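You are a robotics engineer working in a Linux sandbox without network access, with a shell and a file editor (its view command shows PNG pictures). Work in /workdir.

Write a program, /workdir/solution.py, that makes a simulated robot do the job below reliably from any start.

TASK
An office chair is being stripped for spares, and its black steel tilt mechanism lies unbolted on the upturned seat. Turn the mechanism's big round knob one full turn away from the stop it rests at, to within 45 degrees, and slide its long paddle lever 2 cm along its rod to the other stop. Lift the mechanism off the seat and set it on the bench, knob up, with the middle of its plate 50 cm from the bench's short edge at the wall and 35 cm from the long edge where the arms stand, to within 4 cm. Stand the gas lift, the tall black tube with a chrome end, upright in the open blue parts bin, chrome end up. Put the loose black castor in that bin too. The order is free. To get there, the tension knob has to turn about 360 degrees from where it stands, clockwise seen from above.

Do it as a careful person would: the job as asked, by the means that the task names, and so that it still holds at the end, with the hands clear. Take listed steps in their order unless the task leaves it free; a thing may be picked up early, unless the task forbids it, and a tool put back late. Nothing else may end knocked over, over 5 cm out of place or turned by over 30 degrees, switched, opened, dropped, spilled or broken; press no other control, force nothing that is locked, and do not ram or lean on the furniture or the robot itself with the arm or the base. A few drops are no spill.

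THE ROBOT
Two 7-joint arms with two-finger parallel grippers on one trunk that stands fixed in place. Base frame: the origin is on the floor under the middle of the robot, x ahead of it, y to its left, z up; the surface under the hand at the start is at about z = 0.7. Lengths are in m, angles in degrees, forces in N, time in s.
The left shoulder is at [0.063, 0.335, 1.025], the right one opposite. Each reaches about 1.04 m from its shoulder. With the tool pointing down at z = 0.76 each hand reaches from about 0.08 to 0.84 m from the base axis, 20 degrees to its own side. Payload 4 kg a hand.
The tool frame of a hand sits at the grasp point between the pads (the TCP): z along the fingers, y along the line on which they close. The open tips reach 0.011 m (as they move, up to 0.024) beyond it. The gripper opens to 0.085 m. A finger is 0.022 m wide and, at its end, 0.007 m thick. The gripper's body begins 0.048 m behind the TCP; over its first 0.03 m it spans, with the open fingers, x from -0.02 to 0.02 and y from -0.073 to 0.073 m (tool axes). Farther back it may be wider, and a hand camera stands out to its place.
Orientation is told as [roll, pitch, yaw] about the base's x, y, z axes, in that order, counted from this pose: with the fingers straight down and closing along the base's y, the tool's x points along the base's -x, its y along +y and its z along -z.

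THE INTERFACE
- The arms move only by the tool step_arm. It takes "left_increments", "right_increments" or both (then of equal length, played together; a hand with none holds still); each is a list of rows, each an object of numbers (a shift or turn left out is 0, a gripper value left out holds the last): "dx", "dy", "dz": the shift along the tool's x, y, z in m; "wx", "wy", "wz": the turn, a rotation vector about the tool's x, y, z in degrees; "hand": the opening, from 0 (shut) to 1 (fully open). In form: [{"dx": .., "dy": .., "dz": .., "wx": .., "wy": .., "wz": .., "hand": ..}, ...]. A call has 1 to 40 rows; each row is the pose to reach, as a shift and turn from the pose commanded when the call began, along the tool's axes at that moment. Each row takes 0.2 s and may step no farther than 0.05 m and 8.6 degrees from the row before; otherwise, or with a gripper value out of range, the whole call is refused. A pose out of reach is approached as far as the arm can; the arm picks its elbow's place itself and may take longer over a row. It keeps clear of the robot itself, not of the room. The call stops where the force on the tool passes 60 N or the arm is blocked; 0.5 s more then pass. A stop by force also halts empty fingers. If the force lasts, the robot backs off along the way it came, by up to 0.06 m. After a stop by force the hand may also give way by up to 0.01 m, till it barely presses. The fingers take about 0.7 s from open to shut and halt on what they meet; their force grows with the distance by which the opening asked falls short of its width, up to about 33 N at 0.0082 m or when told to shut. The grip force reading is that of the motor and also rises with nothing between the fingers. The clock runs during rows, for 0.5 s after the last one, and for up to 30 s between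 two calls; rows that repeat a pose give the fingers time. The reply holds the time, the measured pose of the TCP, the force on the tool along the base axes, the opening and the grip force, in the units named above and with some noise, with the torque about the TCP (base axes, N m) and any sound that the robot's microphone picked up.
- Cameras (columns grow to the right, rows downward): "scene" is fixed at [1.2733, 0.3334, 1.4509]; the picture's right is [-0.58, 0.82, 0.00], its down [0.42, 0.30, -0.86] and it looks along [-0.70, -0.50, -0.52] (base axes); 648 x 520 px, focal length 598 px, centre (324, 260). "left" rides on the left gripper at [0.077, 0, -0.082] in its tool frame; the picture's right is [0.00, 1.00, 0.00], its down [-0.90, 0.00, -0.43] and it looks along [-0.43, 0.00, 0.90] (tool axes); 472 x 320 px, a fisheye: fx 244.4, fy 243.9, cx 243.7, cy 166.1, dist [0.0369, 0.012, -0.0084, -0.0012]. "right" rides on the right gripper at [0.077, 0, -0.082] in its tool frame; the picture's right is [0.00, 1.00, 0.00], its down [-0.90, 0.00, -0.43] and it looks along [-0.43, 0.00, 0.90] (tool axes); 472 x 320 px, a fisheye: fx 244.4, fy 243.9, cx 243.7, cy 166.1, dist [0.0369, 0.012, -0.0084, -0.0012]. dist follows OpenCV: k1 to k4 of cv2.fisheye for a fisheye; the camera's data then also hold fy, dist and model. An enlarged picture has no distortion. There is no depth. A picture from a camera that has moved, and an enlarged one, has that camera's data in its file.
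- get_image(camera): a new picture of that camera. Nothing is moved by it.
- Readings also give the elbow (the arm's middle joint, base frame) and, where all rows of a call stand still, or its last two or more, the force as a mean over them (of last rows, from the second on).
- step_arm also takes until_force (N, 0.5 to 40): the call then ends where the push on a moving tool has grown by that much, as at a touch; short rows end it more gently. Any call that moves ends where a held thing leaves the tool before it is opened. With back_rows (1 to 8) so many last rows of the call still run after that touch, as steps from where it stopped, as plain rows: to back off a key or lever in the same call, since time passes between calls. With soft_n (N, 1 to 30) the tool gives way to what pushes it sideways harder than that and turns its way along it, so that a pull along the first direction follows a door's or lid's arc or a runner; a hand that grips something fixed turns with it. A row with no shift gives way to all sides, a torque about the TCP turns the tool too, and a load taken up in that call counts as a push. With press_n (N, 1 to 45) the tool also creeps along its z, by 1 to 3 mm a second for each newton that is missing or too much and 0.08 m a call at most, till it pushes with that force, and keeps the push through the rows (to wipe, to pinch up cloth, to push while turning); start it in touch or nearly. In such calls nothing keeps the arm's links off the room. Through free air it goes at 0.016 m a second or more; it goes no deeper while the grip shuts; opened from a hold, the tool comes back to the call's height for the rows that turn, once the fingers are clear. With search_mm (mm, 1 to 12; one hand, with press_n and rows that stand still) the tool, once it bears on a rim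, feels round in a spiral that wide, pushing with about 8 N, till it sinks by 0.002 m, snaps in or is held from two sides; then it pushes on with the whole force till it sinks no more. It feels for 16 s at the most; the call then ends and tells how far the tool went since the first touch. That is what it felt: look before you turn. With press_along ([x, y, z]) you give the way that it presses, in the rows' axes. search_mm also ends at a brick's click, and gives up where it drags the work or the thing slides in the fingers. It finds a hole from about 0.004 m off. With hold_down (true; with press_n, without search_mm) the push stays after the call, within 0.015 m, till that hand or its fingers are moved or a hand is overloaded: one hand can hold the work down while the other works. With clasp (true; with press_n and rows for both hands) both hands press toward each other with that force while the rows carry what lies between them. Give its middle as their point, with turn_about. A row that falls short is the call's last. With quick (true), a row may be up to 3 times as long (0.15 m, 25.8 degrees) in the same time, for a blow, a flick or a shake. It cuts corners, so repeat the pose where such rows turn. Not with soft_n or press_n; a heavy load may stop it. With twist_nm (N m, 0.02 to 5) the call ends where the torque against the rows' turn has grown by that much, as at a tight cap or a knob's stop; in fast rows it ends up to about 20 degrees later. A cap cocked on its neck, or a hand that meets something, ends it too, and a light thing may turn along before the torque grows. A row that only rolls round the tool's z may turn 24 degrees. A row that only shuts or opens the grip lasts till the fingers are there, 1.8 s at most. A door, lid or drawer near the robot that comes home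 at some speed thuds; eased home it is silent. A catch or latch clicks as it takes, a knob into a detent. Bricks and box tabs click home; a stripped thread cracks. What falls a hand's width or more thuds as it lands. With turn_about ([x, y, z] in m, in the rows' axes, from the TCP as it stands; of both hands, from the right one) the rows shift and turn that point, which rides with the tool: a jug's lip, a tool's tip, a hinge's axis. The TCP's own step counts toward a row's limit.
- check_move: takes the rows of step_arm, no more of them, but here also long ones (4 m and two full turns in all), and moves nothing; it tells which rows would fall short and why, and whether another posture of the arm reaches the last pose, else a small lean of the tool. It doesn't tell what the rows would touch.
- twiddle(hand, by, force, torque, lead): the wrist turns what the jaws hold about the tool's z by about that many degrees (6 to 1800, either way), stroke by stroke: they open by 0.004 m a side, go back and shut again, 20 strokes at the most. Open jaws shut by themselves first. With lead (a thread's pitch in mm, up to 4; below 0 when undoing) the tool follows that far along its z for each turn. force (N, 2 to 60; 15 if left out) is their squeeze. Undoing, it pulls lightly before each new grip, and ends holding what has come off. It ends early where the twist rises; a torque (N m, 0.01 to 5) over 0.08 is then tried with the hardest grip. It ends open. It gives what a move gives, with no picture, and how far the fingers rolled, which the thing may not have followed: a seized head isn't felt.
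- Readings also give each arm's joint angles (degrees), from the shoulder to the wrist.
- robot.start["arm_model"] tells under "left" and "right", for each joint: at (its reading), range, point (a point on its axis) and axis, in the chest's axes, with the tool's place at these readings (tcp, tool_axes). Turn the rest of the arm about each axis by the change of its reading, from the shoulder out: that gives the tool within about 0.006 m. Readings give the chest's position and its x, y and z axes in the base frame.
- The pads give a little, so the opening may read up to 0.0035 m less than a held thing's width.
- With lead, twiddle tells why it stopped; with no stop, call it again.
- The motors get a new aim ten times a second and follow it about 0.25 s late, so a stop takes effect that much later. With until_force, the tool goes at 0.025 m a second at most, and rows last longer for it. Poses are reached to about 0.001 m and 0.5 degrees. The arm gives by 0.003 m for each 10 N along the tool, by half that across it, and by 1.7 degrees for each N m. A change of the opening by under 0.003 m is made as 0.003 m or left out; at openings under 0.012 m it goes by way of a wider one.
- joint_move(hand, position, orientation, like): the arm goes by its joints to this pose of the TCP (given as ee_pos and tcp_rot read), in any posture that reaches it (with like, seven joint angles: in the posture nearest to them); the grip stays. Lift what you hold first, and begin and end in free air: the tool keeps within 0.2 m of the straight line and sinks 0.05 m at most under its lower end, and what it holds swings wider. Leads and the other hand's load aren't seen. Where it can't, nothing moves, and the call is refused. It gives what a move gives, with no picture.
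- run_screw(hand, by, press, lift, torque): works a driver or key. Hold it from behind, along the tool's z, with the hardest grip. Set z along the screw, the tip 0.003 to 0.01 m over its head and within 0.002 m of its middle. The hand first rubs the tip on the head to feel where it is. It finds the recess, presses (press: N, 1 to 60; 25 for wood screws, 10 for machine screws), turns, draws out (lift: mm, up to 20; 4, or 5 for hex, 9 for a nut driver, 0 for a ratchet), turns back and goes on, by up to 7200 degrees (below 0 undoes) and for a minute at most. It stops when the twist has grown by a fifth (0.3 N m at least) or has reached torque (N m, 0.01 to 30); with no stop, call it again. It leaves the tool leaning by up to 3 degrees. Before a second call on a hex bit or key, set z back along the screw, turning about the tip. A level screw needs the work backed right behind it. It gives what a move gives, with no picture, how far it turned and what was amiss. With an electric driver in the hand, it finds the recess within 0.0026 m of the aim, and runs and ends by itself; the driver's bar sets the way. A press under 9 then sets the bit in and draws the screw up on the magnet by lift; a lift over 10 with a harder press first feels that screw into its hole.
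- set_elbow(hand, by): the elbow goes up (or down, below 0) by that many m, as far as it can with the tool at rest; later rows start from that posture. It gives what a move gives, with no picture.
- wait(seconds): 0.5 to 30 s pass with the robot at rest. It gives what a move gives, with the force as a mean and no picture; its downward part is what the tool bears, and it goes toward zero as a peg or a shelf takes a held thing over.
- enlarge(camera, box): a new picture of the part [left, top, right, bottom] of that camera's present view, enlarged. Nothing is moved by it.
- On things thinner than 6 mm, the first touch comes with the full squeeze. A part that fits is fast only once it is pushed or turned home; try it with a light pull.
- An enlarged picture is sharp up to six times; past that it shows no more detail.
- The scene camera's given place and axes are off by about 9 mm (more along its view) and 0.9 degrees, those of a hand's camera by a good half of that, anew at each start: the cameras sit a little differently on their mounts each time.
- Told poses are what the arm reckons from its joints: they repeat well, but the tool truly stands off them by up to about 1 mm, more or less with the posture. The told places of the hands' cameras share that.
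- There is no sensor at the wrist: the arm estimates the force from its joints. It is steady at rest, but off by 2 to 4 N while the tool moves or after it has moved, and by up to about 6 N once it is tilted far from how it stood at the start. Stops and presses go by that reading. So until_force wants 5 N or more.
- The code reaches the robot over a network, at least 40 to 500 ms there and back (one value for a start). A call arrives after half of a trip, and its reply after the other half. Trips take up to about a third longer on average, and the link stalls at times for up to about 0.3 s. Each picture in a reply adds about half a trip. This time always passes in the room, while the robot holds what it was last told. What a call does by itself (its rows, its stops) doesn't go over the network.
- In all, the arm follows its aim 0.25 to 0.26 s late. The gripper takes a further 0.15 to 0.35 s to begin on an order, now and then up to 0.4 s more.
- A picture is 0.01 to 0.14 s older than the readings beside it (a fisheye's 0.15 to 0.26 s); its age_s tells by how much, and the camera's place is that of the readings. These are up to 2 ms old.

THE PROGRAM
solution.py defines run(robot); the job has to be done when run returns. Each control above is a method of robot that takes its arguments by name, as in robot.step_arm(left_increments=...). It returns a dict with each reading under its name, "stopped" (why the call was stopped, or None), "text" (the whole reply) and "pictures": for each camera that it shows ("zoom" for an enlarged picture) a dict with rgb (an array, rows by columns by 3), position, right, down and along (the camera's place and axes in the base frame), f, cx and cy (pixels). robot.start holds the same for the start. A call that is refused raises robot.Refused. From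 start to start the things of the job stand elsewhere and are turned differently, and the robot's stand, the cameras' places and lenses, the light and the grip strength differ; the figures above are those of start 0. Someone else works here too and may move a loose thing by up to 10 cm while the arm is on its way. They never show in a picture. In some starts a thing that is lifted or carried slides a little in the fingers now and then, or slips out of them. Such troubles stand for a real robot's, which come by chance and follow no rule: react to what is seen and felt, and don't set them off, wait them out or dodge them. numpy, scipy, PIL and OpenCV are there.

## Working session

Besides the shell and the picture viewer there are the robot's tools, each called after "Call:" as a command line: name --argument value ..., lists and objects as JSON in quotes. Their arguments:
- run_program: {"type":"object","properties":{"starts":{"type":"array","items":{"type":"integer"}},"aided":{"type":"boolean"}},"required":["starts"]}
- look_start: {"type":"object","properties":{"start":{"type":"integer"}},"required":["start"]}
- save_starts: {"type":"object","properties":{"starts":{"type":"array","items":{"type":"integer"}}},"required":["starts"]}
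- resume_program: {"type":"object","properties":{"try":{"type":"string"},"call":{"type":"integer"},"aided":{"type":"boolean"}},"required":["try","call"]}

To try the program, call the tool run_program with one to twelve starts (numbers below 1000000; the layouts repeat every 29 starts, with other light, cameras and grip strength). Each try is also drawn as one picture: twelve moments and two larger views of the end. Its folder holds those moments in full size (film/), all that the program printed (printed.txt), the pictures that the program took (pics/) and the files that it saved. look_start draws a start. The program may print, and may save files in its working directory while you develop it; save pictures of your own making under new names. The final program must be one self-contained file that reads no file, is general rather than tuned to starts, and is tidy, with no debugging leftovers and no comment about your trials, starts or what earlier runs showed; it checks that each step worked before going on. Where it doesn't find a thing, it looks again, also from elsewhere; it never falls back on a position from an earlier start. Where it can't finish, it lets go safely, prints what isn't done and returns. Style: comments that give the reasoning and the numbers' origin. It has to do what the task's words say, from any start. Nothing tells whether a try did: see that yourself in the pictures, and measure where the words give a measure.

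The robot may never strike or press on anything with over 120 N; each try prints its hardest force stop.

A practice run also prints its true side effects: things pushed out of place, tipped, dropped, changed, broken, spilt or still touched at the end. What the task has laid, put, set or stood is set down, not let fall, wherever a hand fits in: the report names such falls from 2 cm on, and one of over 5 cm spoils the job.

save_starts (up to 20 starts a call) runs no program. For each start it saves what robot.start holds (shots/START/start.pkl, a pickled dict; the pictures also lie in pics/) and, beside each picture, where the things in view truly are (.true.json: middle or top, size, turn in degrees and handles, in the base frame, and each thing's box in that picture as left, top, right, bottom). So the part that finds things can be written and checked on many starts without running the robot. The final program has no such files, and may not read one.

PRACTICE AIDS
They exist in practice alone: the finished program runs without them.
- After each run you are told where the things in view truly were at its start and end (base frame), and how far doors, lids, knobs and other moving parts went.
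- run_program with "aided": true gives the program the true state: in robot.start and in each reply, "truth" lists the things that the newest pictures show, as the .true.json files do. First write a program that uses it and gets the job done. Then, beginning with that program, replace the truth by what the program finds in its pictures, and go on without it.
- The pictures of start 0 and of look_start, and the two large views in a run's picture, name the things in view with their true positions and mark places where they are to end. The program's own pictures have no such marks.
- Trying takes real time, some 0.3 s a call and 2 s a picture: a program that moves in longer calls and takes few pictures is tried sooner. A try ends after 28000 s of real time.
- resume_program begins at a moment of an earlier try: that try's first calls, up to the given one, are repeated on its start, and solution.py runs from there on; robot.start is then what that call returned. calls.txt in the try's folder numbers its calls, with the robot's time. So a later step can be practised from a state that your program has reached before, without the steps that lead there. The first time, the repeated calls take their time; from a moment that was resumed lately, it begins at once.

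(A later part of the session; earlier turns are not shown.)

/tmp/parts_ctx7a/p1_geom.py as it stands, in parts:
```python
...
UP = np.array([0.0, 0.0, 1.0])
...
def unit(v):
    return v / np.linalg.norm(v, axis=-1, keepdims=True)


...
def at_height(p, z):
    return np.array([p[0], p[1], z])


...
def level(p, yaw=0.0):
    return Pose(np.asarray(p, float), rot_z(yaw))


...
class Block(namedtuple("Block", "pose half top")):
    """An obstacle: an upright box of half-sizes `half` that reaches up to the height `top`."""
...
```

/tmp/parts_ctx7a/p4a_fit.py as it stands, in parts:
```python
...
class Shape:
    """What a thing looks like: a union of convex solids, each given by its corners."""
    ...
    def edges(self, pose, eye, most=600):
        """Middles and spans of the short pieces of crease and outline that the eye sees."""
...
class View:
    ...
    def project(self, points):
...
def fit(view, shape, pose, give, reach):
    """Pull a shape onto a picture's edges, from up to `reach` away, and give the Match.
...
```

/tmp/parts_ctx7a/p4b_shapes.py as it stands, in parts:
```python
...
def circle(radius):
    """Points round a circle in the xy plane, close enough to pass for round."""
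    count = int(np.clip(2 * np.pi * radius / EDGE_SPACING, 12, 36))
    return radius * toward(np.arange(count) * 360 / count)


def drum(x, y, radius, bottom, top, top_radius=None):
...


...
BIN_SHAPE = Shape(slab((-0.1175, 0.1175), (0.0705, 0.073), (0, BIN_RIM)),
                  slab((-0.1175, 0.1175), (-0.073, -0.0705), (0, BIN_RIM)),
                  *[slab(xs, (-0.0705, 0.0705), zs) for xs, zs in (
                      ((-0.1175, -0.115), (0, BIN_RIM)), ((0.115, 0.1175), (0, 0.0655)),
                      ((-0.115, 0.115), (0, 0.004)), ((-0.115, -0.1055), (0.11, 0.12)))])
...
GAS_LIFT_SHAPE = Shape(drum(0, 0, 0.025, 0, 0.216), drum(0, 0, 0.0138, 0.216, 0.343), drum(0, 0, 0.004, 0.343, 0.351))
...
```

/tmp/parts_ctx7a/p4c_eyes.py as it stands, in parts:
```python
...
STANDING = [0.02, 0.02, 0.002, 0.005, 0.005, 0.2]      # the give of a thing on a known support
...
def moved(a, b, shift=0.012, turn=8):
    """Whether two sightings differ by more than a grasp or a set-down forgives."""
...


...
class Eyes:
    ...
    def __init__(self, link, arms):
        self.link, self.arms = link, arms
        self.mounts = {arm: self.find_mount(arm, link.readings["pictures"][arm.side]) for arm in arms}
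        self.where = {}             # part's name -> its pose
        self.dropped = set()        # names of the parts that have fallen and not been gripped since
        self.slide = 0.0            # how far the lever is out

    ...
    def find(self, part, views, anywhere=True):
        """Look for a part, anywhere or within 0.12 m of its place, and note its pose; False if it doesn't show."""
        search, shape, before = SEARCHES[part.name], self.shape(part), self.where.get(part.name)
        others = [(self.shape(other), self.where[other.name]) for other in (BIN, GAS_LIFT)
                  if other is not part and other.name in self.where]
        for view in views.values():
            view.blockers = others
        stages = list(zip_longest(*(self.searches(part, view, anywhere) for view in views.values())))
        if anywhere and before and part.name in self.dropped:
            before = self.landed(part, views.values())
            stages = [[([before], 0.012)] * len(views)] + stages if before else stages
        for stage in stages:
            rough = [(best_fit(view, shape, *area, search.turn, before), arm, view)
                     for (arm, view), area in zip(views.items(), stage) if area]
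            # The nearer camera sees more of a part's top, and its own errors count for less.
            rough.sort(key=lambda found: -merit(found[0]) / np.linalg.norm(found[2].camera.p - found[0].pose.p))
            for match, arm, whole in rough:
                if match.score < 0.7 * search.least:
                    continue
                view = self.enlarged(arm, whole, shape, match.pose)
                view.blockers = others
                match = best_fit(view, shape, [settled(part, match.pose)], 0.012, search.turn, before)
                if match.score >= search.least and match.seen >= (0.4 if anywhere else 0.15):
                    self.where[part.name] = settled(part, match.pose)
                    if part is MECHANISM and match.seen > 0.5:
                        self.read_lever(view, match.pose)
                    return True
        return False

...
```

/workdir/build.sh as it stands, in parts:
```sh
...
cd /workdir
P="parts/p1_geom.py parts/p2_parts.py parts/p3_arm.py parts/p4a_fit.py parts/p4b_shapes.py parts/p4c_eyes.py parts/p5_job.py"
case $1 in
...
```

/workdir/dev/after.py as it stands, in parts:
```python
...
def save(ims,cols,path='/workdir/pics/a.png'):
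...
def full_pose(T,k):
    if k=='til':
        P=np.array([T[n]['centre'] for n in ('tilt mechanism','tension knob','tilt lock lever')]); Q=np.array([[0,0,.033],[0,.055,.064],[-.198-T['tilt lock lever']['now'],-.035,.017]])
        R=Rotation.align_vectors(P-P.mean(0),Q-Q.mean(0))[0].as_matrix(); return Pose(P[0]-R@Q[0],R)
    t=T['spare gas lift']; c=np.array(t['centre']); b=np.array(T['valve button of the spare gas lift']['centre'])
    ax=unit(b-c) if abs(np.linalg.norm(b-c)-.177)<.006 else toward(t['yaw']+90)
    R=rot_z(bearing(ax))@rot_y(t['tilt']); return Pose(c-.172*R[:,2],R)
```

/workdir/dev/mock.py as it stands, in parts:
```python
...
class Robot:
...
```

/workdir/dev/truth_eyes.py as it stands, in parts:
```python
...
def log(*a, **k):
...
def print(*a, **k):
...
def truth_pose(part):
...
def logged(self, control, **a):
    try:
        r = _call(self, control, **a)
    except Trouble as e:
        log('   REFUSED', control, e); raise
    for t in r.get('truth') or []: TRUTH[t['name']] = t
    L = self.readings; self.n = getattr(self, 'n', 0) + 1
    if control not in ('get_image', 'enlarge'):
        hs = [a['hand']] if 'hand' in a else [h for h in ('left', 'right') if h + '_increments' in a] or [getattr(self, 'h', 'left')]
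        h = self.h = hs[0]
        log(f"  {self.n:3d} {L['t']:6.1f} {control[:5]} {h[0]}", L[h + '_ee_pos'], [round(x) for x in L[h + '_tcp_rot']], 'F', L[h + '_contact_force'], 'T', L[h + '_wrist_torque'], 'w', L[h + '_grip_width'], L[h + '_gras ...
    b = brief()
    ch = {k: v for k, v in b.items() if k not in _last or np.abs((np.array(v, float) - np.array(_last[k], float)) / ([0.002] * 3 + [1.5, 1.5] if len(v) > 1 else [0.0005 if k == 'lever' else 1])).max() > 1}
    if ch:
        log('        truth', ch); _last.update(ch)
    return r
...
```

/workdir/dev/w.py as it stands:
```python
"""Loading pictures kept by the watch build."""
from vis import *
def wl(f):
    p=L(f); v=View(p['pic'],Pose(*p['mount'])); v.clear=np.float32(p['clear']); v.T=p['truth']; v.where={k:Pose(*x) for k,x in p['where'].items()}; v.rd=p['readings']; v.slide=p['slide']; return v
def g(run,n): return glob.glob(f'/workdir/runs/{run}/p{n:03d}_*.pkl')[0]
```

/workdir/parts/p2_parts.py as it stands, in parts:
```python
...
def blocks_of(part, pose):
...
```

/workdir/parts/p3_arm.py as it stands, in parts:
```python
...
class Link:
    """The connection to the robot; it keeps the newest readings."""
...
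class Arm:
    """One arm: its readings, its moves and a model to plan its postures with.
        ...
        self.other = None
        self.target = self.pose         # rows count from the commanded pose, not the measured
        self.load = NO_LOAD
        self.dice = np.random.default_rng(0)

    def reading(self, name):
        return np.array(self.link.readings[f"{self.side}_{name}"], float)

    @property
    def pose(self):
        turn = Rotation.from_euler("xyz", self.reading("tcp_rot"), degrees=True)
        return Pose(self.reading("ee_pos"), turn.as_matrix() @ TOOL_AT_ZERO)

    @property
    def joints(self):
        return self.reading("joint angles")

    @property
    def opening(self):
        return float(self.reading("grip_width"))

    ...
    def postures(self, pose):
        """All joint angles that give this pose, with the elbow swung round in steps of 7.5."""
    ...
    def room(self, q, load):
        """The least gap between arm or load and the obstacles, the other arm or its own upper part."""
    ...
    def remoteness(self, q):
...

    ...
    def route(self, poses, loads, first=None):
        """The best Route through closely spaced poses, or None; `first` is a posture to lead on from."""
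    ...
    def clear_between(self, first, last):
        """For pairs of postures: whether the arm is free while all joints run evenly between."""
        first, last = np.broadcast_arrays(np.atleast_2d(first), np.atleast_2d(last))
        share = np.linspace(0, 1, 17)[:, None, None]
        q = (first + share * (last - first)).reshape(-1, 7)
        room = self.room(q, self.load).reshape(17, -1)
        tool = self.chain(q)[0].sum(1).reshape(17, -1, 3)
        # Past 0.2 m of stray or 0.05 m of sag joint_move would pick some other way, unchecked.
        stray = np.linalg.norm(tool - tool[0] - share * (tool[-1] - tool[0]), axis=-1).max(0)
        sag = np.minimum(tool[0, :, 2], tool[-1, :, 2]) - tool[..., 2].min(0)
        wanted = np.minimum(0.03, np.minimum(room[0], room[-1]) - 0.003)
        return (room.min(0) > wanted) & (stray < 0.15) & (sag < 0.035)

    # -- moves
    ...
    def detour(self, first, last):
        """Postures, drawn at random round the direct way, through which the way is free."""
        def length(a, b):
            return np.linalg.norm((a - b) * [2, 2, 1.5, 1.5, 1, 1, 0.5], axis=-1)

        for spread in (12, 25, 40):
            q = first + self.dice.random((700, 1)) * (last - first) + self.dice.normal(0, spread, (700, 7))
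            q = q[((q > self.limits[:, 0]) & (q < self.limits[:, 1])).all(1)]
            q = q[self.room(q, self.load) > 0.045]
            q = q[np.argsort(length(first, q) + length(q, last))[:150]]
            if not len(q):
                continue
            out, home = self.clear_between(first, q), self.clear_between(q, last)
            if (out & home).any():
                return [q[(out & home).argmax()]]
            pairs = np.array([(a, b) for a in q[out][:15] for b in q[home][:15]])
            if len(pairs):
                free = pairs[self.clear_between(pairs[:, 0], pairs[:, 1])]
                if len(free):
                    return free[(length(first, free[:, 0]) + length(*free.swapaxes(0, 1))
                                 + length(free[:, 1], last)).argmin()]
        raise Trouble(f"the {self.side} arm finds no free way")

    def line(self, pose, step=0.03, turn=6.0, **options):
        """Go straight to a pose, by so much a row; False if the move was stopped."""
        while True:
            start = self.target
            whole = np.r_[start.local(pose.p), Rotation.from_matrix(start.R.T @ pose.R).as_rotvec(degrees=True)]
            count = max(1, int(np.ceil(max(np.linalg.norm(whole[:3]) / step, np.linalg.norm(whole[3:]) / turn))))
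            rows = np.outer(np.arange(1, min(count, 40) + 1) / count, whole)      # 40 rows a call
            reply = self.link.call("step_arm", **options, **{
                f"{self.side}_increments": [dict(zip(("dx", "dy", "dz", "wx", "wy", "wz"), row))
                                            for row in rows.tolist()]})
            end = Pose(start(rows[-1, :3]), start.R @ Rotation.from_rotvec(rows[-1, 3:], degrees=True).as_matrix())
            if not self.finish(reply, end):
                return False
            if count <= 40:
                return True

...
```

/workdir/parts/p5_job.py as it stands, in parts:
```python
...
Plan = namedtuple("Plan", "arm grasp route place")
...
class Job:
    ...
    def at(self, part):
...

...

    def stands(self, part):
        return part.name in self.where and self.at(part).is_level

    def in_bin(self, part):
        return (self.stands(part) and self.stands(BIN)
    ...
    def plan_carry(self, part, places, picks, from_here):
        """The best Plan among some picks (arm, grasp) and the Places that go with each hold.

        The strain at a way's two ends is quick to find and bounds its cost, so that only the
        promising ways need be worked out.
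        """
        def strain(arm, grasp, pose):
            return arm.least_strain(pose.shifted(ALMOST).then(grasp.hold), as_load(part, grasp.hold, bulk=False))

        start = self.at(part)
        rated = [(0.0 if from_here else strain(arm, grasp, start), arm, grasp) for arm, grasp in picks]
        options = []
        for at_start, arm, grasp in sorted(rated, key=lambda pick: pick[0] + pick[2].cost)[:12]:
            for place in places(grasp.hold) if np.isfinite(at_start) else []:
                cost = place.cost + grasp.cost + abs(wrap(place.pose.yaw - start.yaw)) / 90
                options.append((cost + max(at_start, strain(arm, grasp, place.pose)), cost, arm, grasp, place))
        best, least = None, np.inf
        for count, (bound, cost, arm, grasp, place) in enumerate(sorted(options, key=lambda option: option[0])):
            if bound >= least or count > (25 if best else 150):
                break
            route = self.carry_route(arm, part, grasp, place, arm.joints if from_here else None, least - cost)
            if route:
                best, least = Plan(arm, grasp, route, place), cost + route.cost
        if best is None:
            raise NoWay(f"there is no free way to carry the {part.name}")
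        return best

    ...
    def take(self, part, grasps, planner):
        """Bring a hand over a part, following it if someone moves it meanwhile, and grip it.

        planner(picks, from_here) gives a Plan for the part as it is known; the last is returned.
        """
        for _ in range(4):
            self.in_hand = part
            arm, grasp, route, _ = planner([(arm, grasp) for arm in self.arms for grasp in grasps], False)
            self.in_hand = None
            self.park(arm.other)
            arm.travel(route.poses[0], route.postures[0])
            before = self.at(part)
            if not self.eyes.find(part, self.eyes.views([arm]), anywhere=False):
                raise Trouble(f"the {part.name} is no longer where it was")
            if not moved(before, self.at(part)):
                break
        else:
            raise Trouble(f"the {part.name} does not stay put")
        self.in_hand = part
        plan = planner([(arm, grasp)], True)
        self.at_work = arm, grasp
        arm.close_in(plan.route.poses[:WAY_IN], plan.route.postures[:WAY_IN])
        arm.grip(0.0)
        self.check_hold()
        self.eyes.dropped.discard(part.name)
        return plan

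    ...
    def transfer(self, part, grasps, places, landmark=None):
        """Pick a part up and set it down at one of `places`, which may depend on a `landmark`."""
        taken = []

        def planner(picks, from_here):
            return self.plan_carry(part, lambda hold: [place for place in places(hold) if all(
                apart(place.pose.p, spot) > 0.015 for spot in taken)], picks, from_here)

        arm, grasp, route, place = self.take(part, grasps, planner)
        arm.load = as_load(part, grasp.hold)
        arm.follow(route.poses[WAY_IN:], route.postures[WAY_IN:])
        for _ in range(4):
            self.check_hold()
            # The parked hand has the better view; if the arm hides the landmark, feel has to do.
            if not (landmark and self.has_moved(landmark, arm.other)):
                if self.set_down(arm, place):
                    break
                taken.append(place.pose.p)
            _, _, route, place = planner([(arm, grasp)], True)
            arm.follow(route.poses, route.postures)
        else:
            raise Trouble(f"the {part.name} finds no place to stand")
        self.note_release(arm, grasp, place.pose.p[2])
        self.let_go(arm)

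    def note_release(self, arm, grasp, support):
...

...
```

```bash
cd /workdir && cat > dev/show.sh <<'E'
#!/bin/bash
# show.sh run pattern before after
grep -m1 -B$3 -A$4 "$2" /workdir/runs/$1/log.txt | sed 's/T \[[^]]*\] //; s/stopped (.* hand): //' | cut -c1-${5:-190}
E
chmod +x dev/show.sh; dev/show.sh 020_start56 "Trying to set" 14 3; echo; dev/show.sh 020_start41 "Trying to stand" 6 8; echo;  dev/show.sh 020_start43 "Trying to stand" 6 8; grep REFUSED runs/020_start*/log.txt | cut -c1-260
```

```text
   89  252.1 joint l [0.6548, 0.2677, 0.8007] [-12, 29, -150] F [-1.8, 3.8, -7.1] w 0.0568 35.3 q [21, 50, 0, 87, -133, -44, 91] 
        truth {'mech': (0.694, 0.24, 0.756, -39.0, 11)}
   90  254.0 joint l [0.6587, 0.2617, 0.8119] [-17, 29, -152] F [-2.1, 1.3, -11.5] w 0.0568 35.7 q [25, 51, 4, 82, -140, -49, 98] 
        truth {'mech': (0.696, 0.236, 0.764, -38.0, 15), 'knob': (2.8,)}
   91  255.1 joint l [0.6619, 0.2572, 0.8198] [-20, 28, -153] F [-2.9, 1.7, -11.7] w 0.0568 35.1 q [29, 53, 10, 78, -146, -52, 104] 
        truth {'mech': (0.697, 0.234, 0.77, -38.0, 18)}
   92  256.1 joint l [0.6659, 0.2516, 0.8283] [-23, 28, -155] F [-2.9, 2.6, -10.5] w 0.0568 35.4 q [31, 54, 13, 74, -149, -57, 107] 
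        truth {'mech': (0.7, 0.23, 0.777, -38.0, 21)}
   93  258.1 joint l [0.6648, 0.2517, 0.8786] [-23, 28, -155] F [-1.9, 0.7, -13.7] w 0.0568 36.1 q [31, 50, 14, 72, -151, -62, 112] 
        truth {'mech': (0.699, 0.231, 0.827, -38.0, 21)}
   94  259.9 joint l [0.6299, 0.3389, 0.8788] [-23, 28, -165] F [-2.0, 0.6, -12.7] w 0.0568 34.9 q [28, 40, 18, 95, -144, -40, 117] 
        truth {'mech': (0.66, 0.312, 0.828, -47.0, 21), 'knob': (3.9,)}
   95  261.6 joint l [0.6054, 0.3888, 0.8846] [-22, 28, -171] F [-2.3, -0.6, 0.1] w 0.0 13.5 q [24, 34, 19, 107, -136, -28, 119] the held thing left the tool; the commanded pose is now the m
        truth {'mech': (0.626, 0.384, 0.733, -53.0, 0), 'knob': (7.0,), 'lever': (0.0006,)}
Trying to set the tilt mechanism at its place on the bench: the left arm stopped short: the held thing left the tool; the commanded pose is now the measured one
   96  263.2 wait l [0.605, 0.3893, 0.8839] [-22, 28, -171] F [-2.0, -0.6, 0.6] w 0.0 29.0 q [23, 34, 19, 107, -136, -28, 119] 
   97  265.2 step_ l [0.6049, 0.3894, 0.8815] [-22, 28, -171] F [-1.9, 0.2, 0.2] w 0.016 0.1 q [23, 34, 19, 107, -135, -28, 118] 
   98  267.0 joint l [0.5831, 0.3628, 0.9897] [-22, 28, -171] F [0.3, 1.2, -1.2] w 0.016 0.1 q [24, 22, 14, 102, -142, -45, 128] 

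  124  347.8 joint r [0.3507, -0.4445, 0.9481] [-1, 75, -81] F [1.6, 0.9, -2.8] w 0.0853 0.0 q [-59, 55, -15, 88, 155, -104, -28] 
  125  348.9 joint r [0.347, -0.4226, 0.9186] [-1, 75, -81] F [0.6, 0.1, -0.3] w 0.0853 0.1 q [-58, 57, -15, 92, 155, -98, -26] 
  126  350.0 joint r [0.3436, -0.4012, 0.89] [-1, 75, -81] F [2.3, 0.8, -0.2] w 0.0853 0.0 q [-56, 59, -15, 95, 155, -93, -24] 
  127  352.1 step_ r [0.3429, -0.4009, 0.8897] [0, 75, -79] F [2.3, 1.3, -1.9] w 0.0493 31.9 q [-57, 59, -15, 95, 155, -93, -23] 
  128  353.5 joint r [0.3438, -0.4005, 0.9901] [1, 75, -79] F [0.8, 0.8, 20.4] w 0.0256 32.1 q [-58, 48, -18, 96, 152, -102, -30] the held thing left the tool; the commanded pose is now the 
        truth {'gas': (0.345, -0.407, 0.872, 19.0, 0)}
Trying to stand the gas lift in the bin: the right arm stopped short: the held thing left the tool; the commanded pose is now the measured one
  129  355.2 wait r [0.3438, -0.4005, 0.9901] [1, 75, -79] F [0.8, 0.9, 20.0] w 0.0256 31.4 q [-58, 48, -18, 96, 152, -102, -30] 
  130  356.7 step_ r [0.3437, -0.4008, 0.979] [0, 75, -80] F [1.5, -0.1, -3.1] w 0.0259 31.4 q [-58, 48, -17, 96, 152, -100, -29] stopped in row 5 (right hand): the force on the tool changed
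        truth {'gas': (0.344, -0.406, 0.874, 19.0, 1)}
  131  357.9 step_ r [0.344, -0.4018, 0.9813] [0, 75, -80] F [1.5, 0.7, -0.6] w 0.0425 0.0 q [-58, 48, -17, 96, 152, -101, -29] 
        truth {'gas': (0.344, -0.404, 0.873, 19.0, 0)}
  132  359.9 joint r [0.3554, -0.4669, 1.0663] [-1, 75, -81] F [2.1, 2.6, -1.5] w 0.0425 0.1 q [-73, 52, -43, 79, 158, -112, -53] 
  133  361.5 step_ r [0.3555, -0.4667, 1.0661] [-1, 75, -81] F [2.3, 2.5, -1.5] w 0.0853 0.1 q [-73, 52, -43, 79, 158, -112, -53] 
STEP survey cpu 128 knob 356

  176  562.6 joint r [0.5192, -0.2926, 0.8901] [0, 75, 140] F [-5.2, -1.6, 2.0] w 0.0853 0.0 q [46, 52, 2, 129, -85, -74, -1] 
  177  564.5 step_ r [0.5192, -0.2924, 0.8903] [0, 75, 140] F [-4.8, -1.2, 1.0] w 0.0491 35.1 q [46, 52, 2, 129, -85, -74, -1] 
  178  566.1 joint r [0.5196, -0.2925, 0.9918] [0, 75, 140] F [-5.0, -2.1, -8.9] w 0.0491 35.4 q [46, 34, 1, 130, -89, -74, 17] 
        truth {'gas': (0.512, -0.286, 0.974, -55.0, 0)}
  179  567.7 joint r [0.5195, -0.2921, 1.0571] [0, 75, 140] F [-5.4, -2.1, 1.9] w 0.0289 1.5 q [45, 24, 1, 126, -93, -74, 31] the held thing left the tool; the commanded pose is now the meas
        truth {'gas': (0.515, -0.283, 0.873, -52.0, 0)}
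Trying to stand the gas lift in the bin: the right arm stopped short: the held thing left the tool; the commanded pose is now the measured one
  180  569.3 wait r [0.5196, -0.2919, 1.0572] [-1, 75, 139] F [-4.3, -1.5, 4.0] w 0.0073 35.8 q [46, 24, 1, 126, -93, -74, 31] 
        truth {'gas': (0.513, -0.284, 0.873, -52.0, 1)}
  181  570.5 step_ r [0.5198, -0.2918, 1.0571] [-1, 75, 139] F [-5.5, -1.3, 1.5] w 0.0073 35.8 q [46, 24, 1, 126, -93, -74, 31] stopped in row 3 (right hand): the force on the tool changed b
  182  571.7 step_ r [0.5194, -0.2925, 1.057] [-1, 75, 139] F [-4.6, -2.2, 0.5] w 0.0231 0.0 q [46, 24, 1, 127, -93, -74, 31] 
  183  573.3 joint r [0.4682, -0.249, 1.1446] [-2, 75, 139] F [-4.8, -3.0, 0.3] w 0.0231 0.1 q [54, 13, -4, 119, -105, -86, 47] 
  184  574.8 step_ r [0.4683, -0.2492, 1.1444] [-1, 75, 139] F [-4.7, -3.0, 0.3] w 0.0853 0.1 q [54, 13, -4, 119, -105, -86, 47] 
STEP survey cpu 460 knob 357
  185  580.7 joint r [0.3596, -0.2852, 1.2197] [0, 0, 0] F [-0.2, 0.2, -1.6] w 0.0853 0.1 q [-61, 18, -98, 73, -161, -108, -31] 
runs/020_start66/log.txt:   REFUSED joint_move joint_move was refused: it found no way there; nothing moved
runs/020_start66/log.txt:   REFUSED joint_move joint_move was refused: it found no way there; nothing moved
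runs/020_start66/log.txt:   REFUSED joint_move joint_move was refused: it found no way there; nothing moved
runs/020_start66/log.txt:   REFUSED joint_move joint_move was refused: it found no way there; nothing moved
runs/020_start66/log.txt:   REFUSED joint_move joint_move was refused: it found no way there; nothing moved
runs/020_start71/log.txt:   REFUSED joint_move joint_move was refused: it found no way there; nothing moved
runs/020_start71/log.txt:   REFUSED joint_move joint_move was refused: it found no way there; nothing moved
```

```bash
cd /workdir && dev/show.sh 020_start43 "Trying to set" 3 45 | grep -v "fit bin\|fit gas\|fit castor" | cut -c1-150; echo; dev/show.sh 020_start71 "Trying to stand" 4 1; dev/show.sh 020_start66 "Trying to stand" 14 1 | cut -c1-150
```

```text
        truth {'mech': (0.868, -0.195, 0.883, -88.0, 20)}
   57  146.1 joint r [0.8213, -0.0166, 0.9459] [-41, 58, 145] F [-5.9, -2.9, -0.3] w 0.0 1.4 q [64, 76, 80, 86, -134, 33, 45] the held thing left the 
        truth {'mech': (0.846, -0.057, 0.792, -75.0, 2), 'knob': (3.4,), 'lever': (0.0007,)}
Trying to set the tilt mechanism at its place on the bench: the right arm stopped short: the held thing left the tool; the commanded pose is now the m
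   58  147.6 wait r [0.8205, -0.0145, 0.9416] [-40, 58, 146] F [-5.5, -0.7, 0.0] w 0.0 27.2 q [64, 76, 80, 86, -134, 33, 45] 
   59  148.7 step_ r [0.8205, -0.0146, 0.9416] [-40, 58, 146] F [-5.6, -0.8, 0.1] w 0.0161 0.1 q [64, 76, 80, 86, -134, 33, 45] 
   60  150.3 joint r [0.7617, -0.0274, 1.0374] [-41, 58, 145] F [-4.5, -1.5, -0.8] w 0.0161 0.1 q [70, 58, 77, 95, -124, 28, 52] 
   61  152.2 step_ r [0.7617, -0.0277, 1.0378] [-41, 58, 145] F [-4.3, -1.3, -1.1] w 0.0853 0.1 q [70, 58, 77, 95, -124, 28, 52] 
STEP survey cpu 55 knob 0
   62  160.0 joint r [0.5919, -0.1635, 1.1573] [-34, -13, 82] F [-2.5, -0.7, -0.7] w 0.0853 0.0 q [80, 34, 101, 89, -51, 65, -81] 
   63  164.6 joint r [0.36, -0.2847, 1.2201] [0, 0, 0] F [-0.3, 0.4, -0.7] w 0.0853 0.1 q [86, 20, 114, 76, -20, 111, -158] 
   64  165.7 wait r [0.36, -0.2848, 1.2201] [0, 0, 0] F [-0.2, 0.5, -0.8] w 0.0853 0.1 q [86, 20, 114, 76, -20, 111, -158] 
    FIND bin any=1 n=2 e [0 6 0] -1 cpu 1.7 
    FIND gas lift any=1 n=2 e [4 7 0] 0 cpu 0.8 
    FIND castor any=1 n=2 e [ 0  8 -4] 0 cpu 0.8 
      fit tilt mechanism p019_left n1 score 0.53 seen 0.38 e [-3 -1  0] -1
      fit tilt mechanism p020_right n1 score 0.42 seen 0.72 e [0 7 0] 0
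      fit tilt mechanism p024_rightZ n1 score 0.53 seen 0.73 e [0 8 0] 1
    FIND tilt mechanism any=1 n=2 e [0 8 0] 1 cpu 124.5 slide 0.0000/0.0007
STEP move_mechanism cpu 183 knob 0
   71  231.8 joint l [0.609, 0.0811, 1.0998] [36, 7, -87] F [0.7, 1.0, -0.4] w 0.0853 0.1 q [80, 58, 108, 81, -59, 73, -78] 
   72  237.5 joint l [0.7606, 0.0015, 0.9124] [0, 74, -178] F [3.5, -1.2, -1.3] w 0.0853 0.1 q [78, 99, 100, 91, -119, 27, 21] 
   73  238.5 wait l [0.7606, 0.0013, 0.9126] [0, 74, -178] F [3.5, -1.3, -1.2] w 0.0853 0.0 q [78, 99, 100, 91, -119, 27, 20] 
      fit tilt mechanism p025_left n9 score 0.33 seen 0.49 e [0 0 0] 1
      fit tilt mechanism p025_left n1 score 0.33 seen 0.49 e [0 0 0] 1
    FIND tilt mechanism any=0 n=1 NONE cpu 2.7 slide 0.0000/0.0007
Trying to set the tilt mechanism at its place on the bench: the tilt mechanism is no longer where it was
STEP survey cpu 213 knob 0
   75  251.0 joint l [0.3604, 0.2851, 1.2204] [0, 0, 0] F [0.1, -0.7, 0.1] w 0.0853 0.0 q [86, 20, 113, 76, -19, 111, -158] 
   76  252.1 wait l [0.3603, 0.285, 1.2203] [0, 0, 0] F [0.1, -0.6, 0.0] w 0.0853 0.1 q [86, 20, 113, 76, -19, 111, -158] 
    FIND bin any=1 n=2 e [0 6 0] -1 cpu 1.6 
    FIND gas lift any=1 n=2 e [4 7 0] 0 cpu 0.9 

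      fit tilt mechanism p045_leftZ n1 score 0.55 seen 1.00 e [3 3 1] 1
    FIND tilt mechanism any=1 n=2 e [3 3 0] 1 cpu 9.6 slide 0.0200/0.02
STEP bin_gas_lift cpu 140 knob 358
   REFUSED joint_move joint_move was refused: it found no way there; nothing moved
Trying to stand the gas lift in the bin: the right arm finds no free way
STEP survey cpu 148 knob 358
      fit castor p040_left n3 score 0.81 seen 0.89 e [-1  1  1] 167
      fit castor p041_right n4 score 0.68 seen 1.00 e [-5  0  1] -1
      fit castor p044_rightZ n1 score 0.76 seen 0.94 e [-3  3 -4] -2
    FIND castor any=1 n=2 e [-3  3 -4] -2 cpu 0.8 
      fit tilt mechanism p040_left n25 score 0.48 seen 1.00 e [-4  0  0] 1
      fit tilt mechanism p041_right n25 score 0.64 seen 1.00 e [-6 -1  0] 1
      fit tilt mechanism p045_leftZ n1 score 0.61 seen 1.00 e [-2  0 -1] 1
    FIND tilt mechanism any=1 n=2 e [-2  0  0] 1 cpu 9.9 slide 0.0200/0.02
STEP bin_gas_lift cpu 257 knob 356
   REFUSED joint_move joint_move was refused: it found no way there; nothing moved
   REFUSED joint_move joint_move was refused: it found no way there; nothing moved
   REFUSED joint_move joint_move was refused: it found no way there; nothing moved
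  157  458.9 joint r [0.688, -0.7177, 1.2958] [-75, 41, 50] F [-3.1, 0.4, 0.0] w 0.0848 0.1 q [-55, 32, -60, 79, -72, -53, 43] 
   REFUSED joint_move joint_move was refused: it found no way there; nothing moved
Trying to stand the gas lift in the bin: the right arm is refused every way to [ 0.45 -0.36  0.98]
STEP survey cpu 268 knob 356
```

```bash
cd /workdir && sed -i "s/log('   REFUSED', control, e); raise/log('   REFUSED', control, e, {k: np.round(v, 2).tolist() if k != 'hand' else v for k, v in a.items() if 'incre' not in k and k != 'camera'}); raise/" dev/watch.py dev/truth_eyes.py; for n in 66 71; do echo == $n; awk '/STEP bin_gas/{f++} f>=1' runs/020_start$n/log.txt | grep -E "joint|STEP|REFUSED" | head -22 | sed 's/F \[[^]]*\] T \[[^]]*\] //' | cut -c1-130; done; for n in 0 41 43 48 55 56; do awk '/STEP bin_gas/{f++} f==1' runs/020_start$n/log.txt | grep -E "joint|wait" | sed '/wait/q' | sed 's/F \[[^]]*\] T \[[^]]*\] //' | grep -v wait | cut -c1-130; echo; done
```

```text
== 66
STEP bin_gas_lift cpu 257 knob 356
   REFUSED joint_move joint_move was refused: it found no way there; nothing moved
   REFUSED joint_move joint_move was refused: it found no way there; nothing moved
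   REFUSED joint_move joint_move was refused: it found no way there; nothing moved
  157  458.9 joint r [0.688, -0.7177, 1.2958] [-75, 41, 50] w 0.0848 0.1 q [-55, 32, -60, 79, -72, -53, 43] 
   REFUSED joint_move joint_move was refused: it found no way there; nothing moved
STEP survey cpu 268 knob 356
  158  464.5 joint r [0.3597, -0.2851, 1.2193] [0, 0, 0] w 0.0848 0.1 q [-61, 18, -98, 73, -161, -108, -31] 
STEP bin_gas_lift cpu 280 knob 356
  166  492.9 joint r [0.4519, -0.8431, 1.4258] [-96, -42, -6] w 0.0848 0.0 q [-14, 25, 19, 66, -93, -68, -44] 
   REFUSED joint_move joint_move was refused: it found no way there; nothing moved
  167  496.3 joint r [0.4041, -0.8331, 1.5658] [-133, -20, -1] w 0.0848 0.1 q [-21, 27, 21, 70, -56, -76, -45] 
  168  502.8 joint r [0.6961, -0.5523, 1.2922] [130, 53, -24] w 0.0848 0.1 q [-34, 42, 16, 82, 55, -98, -28] 
  169  507.7 joint r [0.4505, -0.3635, 0.9769] [0, 75, -80] w 0.0848 0.0 q [-36, 52, 1, 84, 135, -108, -30] 
  172  511.6 joint r [0.4496, -0.3599, 0.9764] [0, 75, -80] w 0.0848 0.0 q [-36, 52, 1, 85, 135, -108, -29] 
  173  512.7 joint r [0.4455, -0.3382, 0.9477] [0, 75, -80] w 0.0848 0.1 q [-34, 54, 1, 88, 135, -103, -26] 
  174  513.9 joint r [0.4414, -0.3159, 0.919] [1, 75, -80] w 0.0848 0.0 q [-33, 55, 0, 92, 134, -98, -23] 
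  175  515.0 joint r [0.4379, -0.294, 0.8898] [0, 75, -80] w 0.0848 0.1 q [-31, 58, 0, 95, 133, -94, -20] 
  177  518.9 joint r [0.438, -0.2942, 1.0259] [0, 75, -80] w 0.0491 34.3 q [-32, 43, -1, 94, 131, -104, -32] 
  178  520.0 joint r [0.4381, -0.2944, 1.0596] [0, 75, -80] w 0.0491 34.5 q [-32, 40, -1, 92, 130, -107, -36] 
  179  522.3 joint r [0.351, -0.159, 1.0592] [0, 75, -86] w 0.0491 34.3 q [-23, 24, -1, 124, 120, -90, -28] 
  180  523.5 joint r [0.328, -0.1391, 1.0598] [0, 75, -87] w 0.0491 35.0 q [-22, 22, -1, 130, 118, -87, -26] 
== 71
STEP bin_gas_lift cpu 140 knob 358
   REFUSED joint_move joint_move was refused: it found no way there; nothing moved
STEP survey cpu 148 knob 358
STEP bin_gas_lift cpu 163 knob 358
   REFUSED joint_move joint_move was refused: it found no way there; nothing moved
  158  413.8 joint r [0.5811, -0.8853, 1.1326] [-94, 11, -6] w 0.0847 0.0 q [-38, 56, -29, 69, -58, -90, -17] 
  159  419.4 joint r [0.6117, -0.7252, 1.4389] [144, 20, -39] w 0.0847 0.2 q [-50, 48, 5, 61, 37, -99, -13] 
  160  424.9 joint r [0.4276, -0.4442, 0.977] [0, 75, -100] w 0.0847 0.0 q [-52, 49, 1, 92, 132, -103, -28] 
  163  428.2 joint r [0.419, -0.4403, 0.9766] [0, 75, -100] w 0.0847 0.1 q [-52, 48, 2, 94, 133, -102, -27] 
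  164  429.2 joint r [0.423, -0.4175, 0.9483] [0, 75, -100] w 0.0847 0.1 q [-50, 50, 1, 97, 132, -97, -24] 
  165  430.2 joint r [0.4265, -0.3955, 0.9187] [0, 75, -100] w 0.0847 0.1 q [-49, 53, 0, 100, 131, -93, -20] 
  166  431.1 joint r [0.4306, -0.3741, 0.8897] [0, 75, -100] w 0.0847 0.0 q [-47, 56, 0, 102, 129, -88, -17] 
  168  435.1 joint r [0.4307, -0.374, 0.9925] [0, 75, -100] w 0.0492 42.0 q [-47, 43, 0, 103, 129, -96, -27] 
  169  436.2 joint r [0.4305, -0.3738, 1.0605] [0, 75, -100] w 0.0492 42.9 q [-47, 36, 0, 100, 128, -102, -35] 
  170  438.8 joint r [0.4585, -0.0771, 1.0604] [0, 75, -94] w 0.0492 42.9 q [-8, 28, -1, 116, 102, -80, -37] 
  171  440.2 joint r [0.4142, 0.0299, 1.0599] [0, 75, -91] w 0.0492 42.6 q [8, 26, -2, 121, 90, -71, -34] 
  172  441.4 joint r [0.4142, 0.0302, 1.0198] [0, 75, -90] w 0.0492 42.8 q [10, 32, 1, 123, 87, -72, -26] 
  178  454.3 joint r [0.4148, -0.0373, 0.9816] [0, 75, -90] w 0.0655 0.1 q [0, 37, 1, 125, 95, -77, -19] 
STEP survey cpu 174 knob 358
  180  461.1 joint r [0.36, -0.2848, 1.2208] [0, 0, 0] w 0.0852 0.0 q [87, 19, 112, 76, 161, -111, 20] 
  118  340.1 joint r [0.5275, -0.5762, 0.9312] [-9, 14, -68] w 0.0852 0.1 q [-20, 48, 20, 57, 166, -93, -30] 
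  119  342.8 joint r [0.4028, -0.4767, 0.9773] [-1, 75, -81] w 0.0852 0.2 q [-60, 59, -23, 73, 154, -111, -40] 

  119  337.8 joint r [0.4561, -0.3872, 1.1877] [-7, -3, -29] w 0.0853 0.0 q [46, 24, 81, 68, 163, -104, 0] 
  120  343.3 joint r [0.3583, -0.4696, 0.9773] [-1, 75, -81] w 0.0853 0.0 q [-60, 54, -16, 82, 154, -110, -31] 

  166  542.5 joint r [0.4976, 0.1063, 1.0617] [-56, -14, 109] w 0.0853 0.1 q [96, 24, 55, 112, -83, -2, -49] 
  167  546.6 joint r [0.4654, -0.2357, 0.9773] [0, 75, 140] w 0.0853 0.2 q [76, 39, 24, 128, -105, -64, 19] 

  154  483.7 joint r [0.4203, -0.5093, 1.0528] [11, 15, -68] w 0.0853 0.1 q [8, 35, 82, 88, 136, -103, 3] 
  155  486.9 joint r [0.4879, -0.4645, 0.9764] [0, 75, -119] w 0.0853 0.0 q [-37, 49, 28, 100, 109, -107, -24] 

  153  397.3 joint r [0.444, -0.4467, 1.0893] [44, 44, -31] w 0.0848 0.0 q [-66, 47, -50, 70, -18, 103, 150] 
  154  398.9 joint r [0.4325, -0.4116, 0.9771] [-1, 75, -81] w 0.0848 0.1 q [-56, 58, -28, 79, -28, 102, 136] 

  182  512.9 joint r [0.3925, -0.4602, 1.076] [17, 14, -76] w 0.0852 0.0 q [29, 22, 96, 101, 139, -93, -6] 
  183  516.6 joint r [0.4349, -0.3908, 0.9766] [-1, 75, -121] w 0.0852 0.0 q [-34, 43, 30, 118, 113, -103, -12] 
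```

```bash
cd /workdir && cat > /tmp/a.py <<'E'
import re,glob,numpy as np
D=[]
for f in glob.glob('/workdir/runs/0[12]*/log.txt'):
    last={}
    for l in open(f):
        m=re.match(r'\s+(\d+)\s+([\d.]+) (\w+) (\w) .* q (\[.*?\])',l)
        if m:
            q=np.array(eval(m[5]))
            if m[3]=='joint' and m[4] in last: D.append(np.abs(q-last[m[4]]))
            last[m[4]]=q
D=np.array(D); print(len(D),D.max(0),(D>182).sum(0),(D>160).sum(0))
print(np.sort(D[:,4])[-12:],np.sort(D[:,6])[-12:],np.sort(D[:,2])[-12:])
E
./py /tmp/a.py; grep -c REFUSED runs/01[3-9]*/log.txt | grep -v ":0"
```

```text
5015 [165  87 162  61 144 140 283] [ 0  0  0  0  0  0 61] [  3   0   1   0   0   0 277]
[108 108 111 113 115 115 120 134 136 136 137 144] [236 237 239 249 252 253 254 254 260 276 282 283] [138 138 138 139 139 141 141 144 145 149 155 162]
runs/016_start59/log.txt:1
runs/016_start60/log.txt:1
runs/019_start68/log.txt:3
```

```bash
cd /workdir && python3 - <<'E'
def rep(a,b):
    global s
    assert s.count(a)==1,a
    s=s.replace(a,b)
p='parts/p3_arm.py'; s=open(p).read()
rep('''    @property
    def is_empty(self):
        """Whether jaws that were told to shut have done so."""
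        return self.opening < 0.004
''','''    @property
    def is_empty(self):
        """Whether jaws told to shut hold nothing, or no more than a stem or a button."""
        return self.opening < 0.015
''')
rep('''        return (room.min(0) > wanted) & (stray < 0.15) & (sag < 0.035)
''','''        # It also refuses to run a joint other than the last by more than half a turn.
        return (room.min(0) > wanted) & (stray < 0.15) & (sag < 0.035) & (np.abs(last - first)[:, :6].max(1) < 170)
''')
rep('''        for _ in range(4):
            with suppress(Refusal):
                for q in self.detour''','''        for _ in range(5):
            with suppress(Refusal, NoWay):
                for q in self.detour''')
rep('''arm is refused every way to''','''arm finds no way to''')
old=s[s.index("            pairs = np.array([(a, b)"):s.index("    def line(")]
rep(old,'''            pairs = np.array(list(product(q[out], q[home]))).reshape(-1, 2, 7)
            pairs = pairs[np.argsort(length(pairs[:, 0], pairs[:, 1]))[:250]]
            free = pairs[self.clear_between(pairs[:, 0], pairs[:, 1])] if len(pairs) else pairs
            if len(free):
                return min(free, key=lambda pair: length(first, pair[0]) + length(*pair) + length(pair[1], last))
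        raise NoWay

''')
open(p,'w').write(s)
p='parts/p5_job.py'; s=open(p).read()
rep('''        self.eyes.dropped.discard(part.name)
        return plan''','''        return plan''')
rep('''        self.note_release(arm, grasp, place.pose.p[2])
''','''        self.note_release(arm, grasp, place.pose.p[2])
        self.eyes.dropped.discard(part.name)
''')
rep('''    def stands(self, part):
        return part.name in self.where and self.at(part).is_level
''','''    def stands(self, part):
        """Whether a part stands level.  One that fell into its place has yet to be set down properly."""
        return part.name in self.where and self.at(part).is_level and part.name not in self.eyes.dropped
''')
rep('''            if route:
                best, least = Plan(arm, grasp, route, place), cost + route.cost
''','''            total = cost + route.cost + arm.remoteness(route.postures[0]) / 6 if route else np.inf
            if total < least:
                best, least = Plan(arm, grasp, route, place), total
''')
open(p,'w').write(s)
p='parts/p4c_eyes.py'; s=open(p).read()
rep("have fallen and not been gripped since","have slipped and not been set down since")
rep('''                if match.score >= search.least and match.seen >= (0.4 if anywhere else 0.15):
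''','''                # From close by a hand may see little of a part; less will do to confirm what is known.
                least = search.least * (1 if anywhere or moved(match.pose, before) else 0.75)
                if match.score >= least and match.seen >= (0.4 if anywhere else 0.15):
''')
open(p,'w').write(s)
E
./build.sh watch; ./py dev/summ.py 'runs/019*' 'runs/020*' | tail -12 | cut -c1-200
cat > /tmp/a.py <<'E'
import sys,time; sys.path.insert(0,'/workdir'); sys.path.insert(0,'/workdir/dev')
import numpy as np, solution as S, mock as M
R=M.Robot(8); S.Link.call=S._call
L=S.Link(R); W={p.name:S.truth_pose(p) for p in S.PARTS}
obs=S.STAND+[S.Block(S.level([0,0,0]),np.array([2.,2.]),.7)]+[b for p in S.PARTS for b in S.blocks_of(p,W[p.name])]
arms=[S.Arm(L,s,lambda:obs) for s in ('left','right')]; arms[0].other,arms[1].other=arms[1],arms[0]
a=arms[1]; L.readings['left_joint angles']=[86, 20, 113, 76, -19, 111, -158]
for f,g in [([-61, 18, -98, 73, -161, -108, -31],[-36, 52, 1, 84, 135, -108, -30]),([86, 20, 114, 76, -20, 111, -158],[-36, 52, 1, 84, 135, -108, -30]),([-61, 18, -98, 73, -161, -108, -31],[-60, 54, -16, 82, 154, -110, -31])]:
    o=[]; t=time.time()
    for _ in range(10):
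        try: o.append(len(a.detour(np.array(f,float),np.array(g,float))))
        except S.NoWay: o.append('x')
    print(o,time.time()-t)
E
./py /tmp/a.py
```

```text
      FIND bin any=1 n=2 e [-7  0  0] -180 cpu 1.6 p048_rightZ score 0.45 seen 1.00
      FIND castor any=1 n=2 e [ 1 -1 -4] -11 cpu 0.8 p061_leftZ score 0.73 seen 0.76
020_start71 cmmlkgg  [3. 5. 0.] [6. 3. 0.] END cpu 187 {'knob': (362.1,)}
      Trying to stand the gas lift in the bin: the right arm finds no free way
('bin', '1', '1') 31 mean [ 1.26  2.    0.   11.71] sd [ 3.37  3.35  0.   63.59] score min/5% 0.36 0.38 seen 0.52
('bin', '1', '2') 125 mean [ -0.57   1.06   0.   -11.54] sd [ 3.38  3.69  0.   44.05] score min/5% 0.41 0.44 seen 0.88
('castor', '0', '1') 14 mean [-1.21 -0.29  0.   -0.29] sd [1.26 1.03 0.   0.59] score min/5% 0.86 0.87 seen 1.0
('castor', '1', '2') 125 mean [ 0.27  1.3  -3.55 -0.73] sd [2.87 2.99 1.26 1.95] score min/5% 0.64 0.66 seen 0.76
('gas lift', '0', '1') 23 mean [0.87 1.52 0.   0.  ] sd [3.01 3.57 0.   0.  ] score min/5% 0.56 0.57 seen 0.77
('gas lift', '1', '2') 110 mean [ 3.45  0.35 -0.47  0.  ] sd [2.51 3.08 1.29 0.  ] score min/5% 0.59 0.6 seen 0.78
('tilt mechanism', '0', '1') 58 mean [ 0.28 -0.97  0.28  0.17] sd [2.16 2.56 1.01 0.77] score min/5% 0.37 0.4 seen 0.22
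('tilt mechanism', '1', '2') 125 mean [-0.04  0.47  0.05  0.62] sd [3.94 2.84 0.4  0.56] score min/5% 0.44 0.5 seen 0.42
[2, 2, 2, 2, 2, 2, 2, 2, 2, 2] 5.473913669586182
[2, 2, 2, 2, 2, 2, 2, 2, 2, 2] 3.200392484664917
[2, 2, 2, 2, 2, 2, 2, 2, 2, 2] 3.3343560695648193
```

```bash
cd /workdir && cat > /tmp/a.py <<'E'
from after import *
for d in sorted(glob.glob('/workdir/runs/020*')):
    Ls=open(d+'/log.txt').read().split('\n')
    for i,l in enumerate(Ls):
        if 'FIND gas lift any=0' in l:
            tag=re.search(r'p\d+\S+',Ls[i-1])[0]; v=wl(f'{d}/{tag}.pkl'); t=v.T['spare gas lift']; c=at_height(t['centre'],.7)
            u=unit(at_height(c-v.camera.p,0)); s=np.cross(UP,u)
            e=np.array([float(x) for x in re.search(r'e \[(.*?)\]',Ls[i-1])[1].split()]); 
            o=[]
            for give in ([.02,.02,.002,.005,.005,.2],[.02,.02,.005,.01,.01,.2],[.02,.02,.01,.005,.005,.2],[.02,.02,.01,.02,.02,.2]):
                m=fit(v,GAS_LIFT_SHAPE,level(c+e/1000*[1,1,0]),give,.005); x=m.pose([0,0,.19])-c-[0,0,.19]; o.append(f'{x@u*1000:.0f},{x@s*1000:.0f},{x[2]*1000:.0f} {m.score:.2f}')
            print(d[-7:],tag,f'along {e@u:.0f} side {e@s:.0f} z {e[2]:.0f}',o); last=v,m
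v,m=last; im=np.uint8(v.rgb).copy(); im=cv2.resize(im,None,fx=2,fy=2)
for u in v.project(GAS_LIFT_SHAPE.edges(m.pose,v.camera.p)[0]): cv2.circle(im,tuple(np.int32(u*2+.5)),1,(255,0,0),-1)
save([im],1)
E
./py /tmp/a.py
```

```text
_start0 p039_right along 5 side 1 z -1 ['5,2,-1 0.69', '5,2,-2 0.70', '6,2,-2 0.70', '5,2,-2 0.71']
start41 p039_right along 5 side 0 z -1 ['5,0,-1 0.68', '5,0,-1 0.68', '5,0,-1 0.68', '5,0,-1 0.69']
start41 p046_right along 6 side 0 z -1 ['6,0,-1 0.65', '6,0,-1 0.65', '6,0,-1 0.65', '6,0,-1 0.64']
start43 p053_right along 9 side 1 z 1 ['9,1,1 0.63', '6,-0,2 0.72', '9,1,1 0.60', '5,-0,2 0.73']
start43 p054_right along 10 side 1 z 1 ['10,1,1 0.63', '7,-0,1 0.69', '8,0,1 0.63', '6,-0,1 0.70']
start43 p061_right along 7 side -0 z 1 ['10,1,1 0.61', '6,0,2 0.71', '7,1,2 0.68', '5,0,2 0.68']
start48 p046_right along 8 side 1 z -1 ['7,1,-1 0.54', '8,1,-2 0.59', '8,1,-3 0.60', '9,0,-3 0.61']
start55 p046_right along 6 side 2 z -1 ['5,2,-1 0.72', '6,2,-1 0.72', '6,2,-1 0.72', '6,2,-2 0.70']
start56 p053_right along 5 side -1 z -1 ['4,-1,-1 0.56', '6,-1,-4 0.57', '6,-1,-4 0.57', '6,-1,-4 0.57']
start66 p052_right along 5 side -1 z 0 ['5,-1,-0 0.71', '5,-1,-0 0.72', '5,-1,-0 0.71', '5,-1,-0 0.70']
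start71 p052_right along 3 side 1 z -1 ['3,2,-1 0.69', '3,2,-2 0.73', '3,2,-2 0.73', '4,2,-2 0.70']
```

View /workdir/pics/a.png

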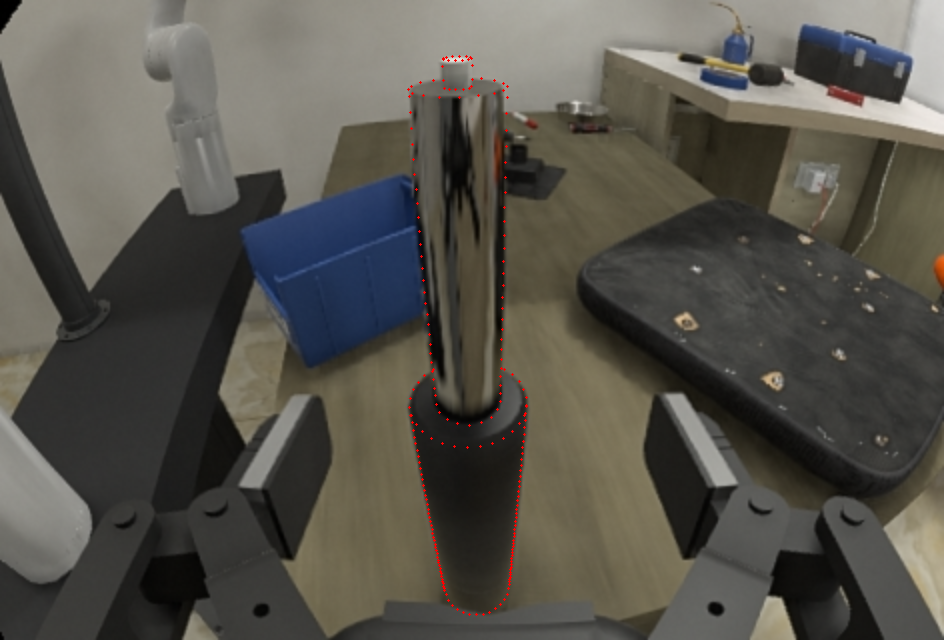

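```bash
cd /workdir && cat > /tmp/a.py <<'E'
from after import *
S={}
for d in sorted(glob.glob('/workdir/runs/020*')+glob.glob('/workdir/runs/019*')[:5]):
    Ls=open(d+'/log.txt').read().split('\n'); k=0
    for i,l in enumerate(Ls):
        if 'FIND gas lift' in l and 'NONE' not in l and 'tipped' not in l:
            near='any=0' in l
            if not near:
                k+=1
                if k not in (1,7): continue
            tag=re.search(r'p\d+\S+',Ls[i-1])[0]; v=wl(f'{d}/{tag}.pkl'); t=v.T['spare gas lift']; c=np.array(t['centre'])-[0,0,.1715]
            if k==7 and not near: v.blockers=[(BIN_SHAPE,v.where['bin'])]
            S.setdefault(('flat' if '020' in d else 't55') if near else 'far',[]).append((v,c))
for r1,r2,ch,top in [(.025,.0138,0,.216),(.0245,.0135,0,.216),(.0245,.0135,.004,.22),(.0245,.0135,.006,.22),(.0245,.0135,.004,.216),(.024,.0133,.004,.22),(.0245,.013,.004,.22)]:
    tube=drum(0,0,r1,0,top-ch) if not ch else np.vstack([drum(0,0,r1,0,top-ch),circle(r1-ch)+[0,0,top]])
    sh=Shape(tube,drum(0,0,r2,top,.343),drum(0,0,.004,.343,.351)); o=[]
    for k,vs in S.items():
        E=[]
        for v,c in vs:
            u=unit(at_height(c-v.camera.p,0)); m=fit(v,sh,level(c+.003*u),STANDING,.005); E.append([(m.pose.p-c)@u*1000,m.score])
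        E=np.array(E); o.append(f'{k} n{len(E)} {E[:,0].mean():.1f}+-{E[:,0].std():.1f} s{E[:,1].mean():.2f}')
    print(r1,r2,ch,top,o)
E
./py /tmp/a.py
```

```text
0.025 0.0138 0 0.216 ['far n25 3.6+-2.1 s0.64', 't55 n10 1.1+-1.5 s0.71', 'flat n11 5.7+-1.6 s0.64']
0.0245 0.0135 0 0.216 ['far n25 2.6+-1.8 s0.69', 't55 n10 0.4+-1.5 s0.74', 'flat n11 4.7+-1.8 s0.63']
0.0245 0.0135 0.004 0.22 ['far n25 1.2+-1.9 s0.67', 't55 n10 -0.5+-1.3 s0.66', 'flat n11 4.3+-1.8 s0.58']
0.0245 0.0135 0.006 0.22 ['far n25 1.9+-1.9 s0.62', 't55 n10 0.1+-1.5 s0.63', 'flat n11 6.7+-2.2 s0.58']
0.0245 0.0135 0.004 0.216 ['far n25 2.4+-1.9 s0.64', 't55 n10 -0.1+-1.5 s0.66', 'flat n11 4.0+-1.6 s0.57']
0.024 0.0133 0.004 0.22 ['far n25 0.8+-1.8 s0.62', 't55 n10 -0.9+-1.4 s0.64', 'flat n11 4.1+-2.2 s0.56']
0.0245 0.013 0.004 0.22 ['far n25 0.9+-2.0 s0.68', 't55 n10 -0.7+-1.2 s0.70', 'flat n11 3.1+-2.3 s0.59']
```

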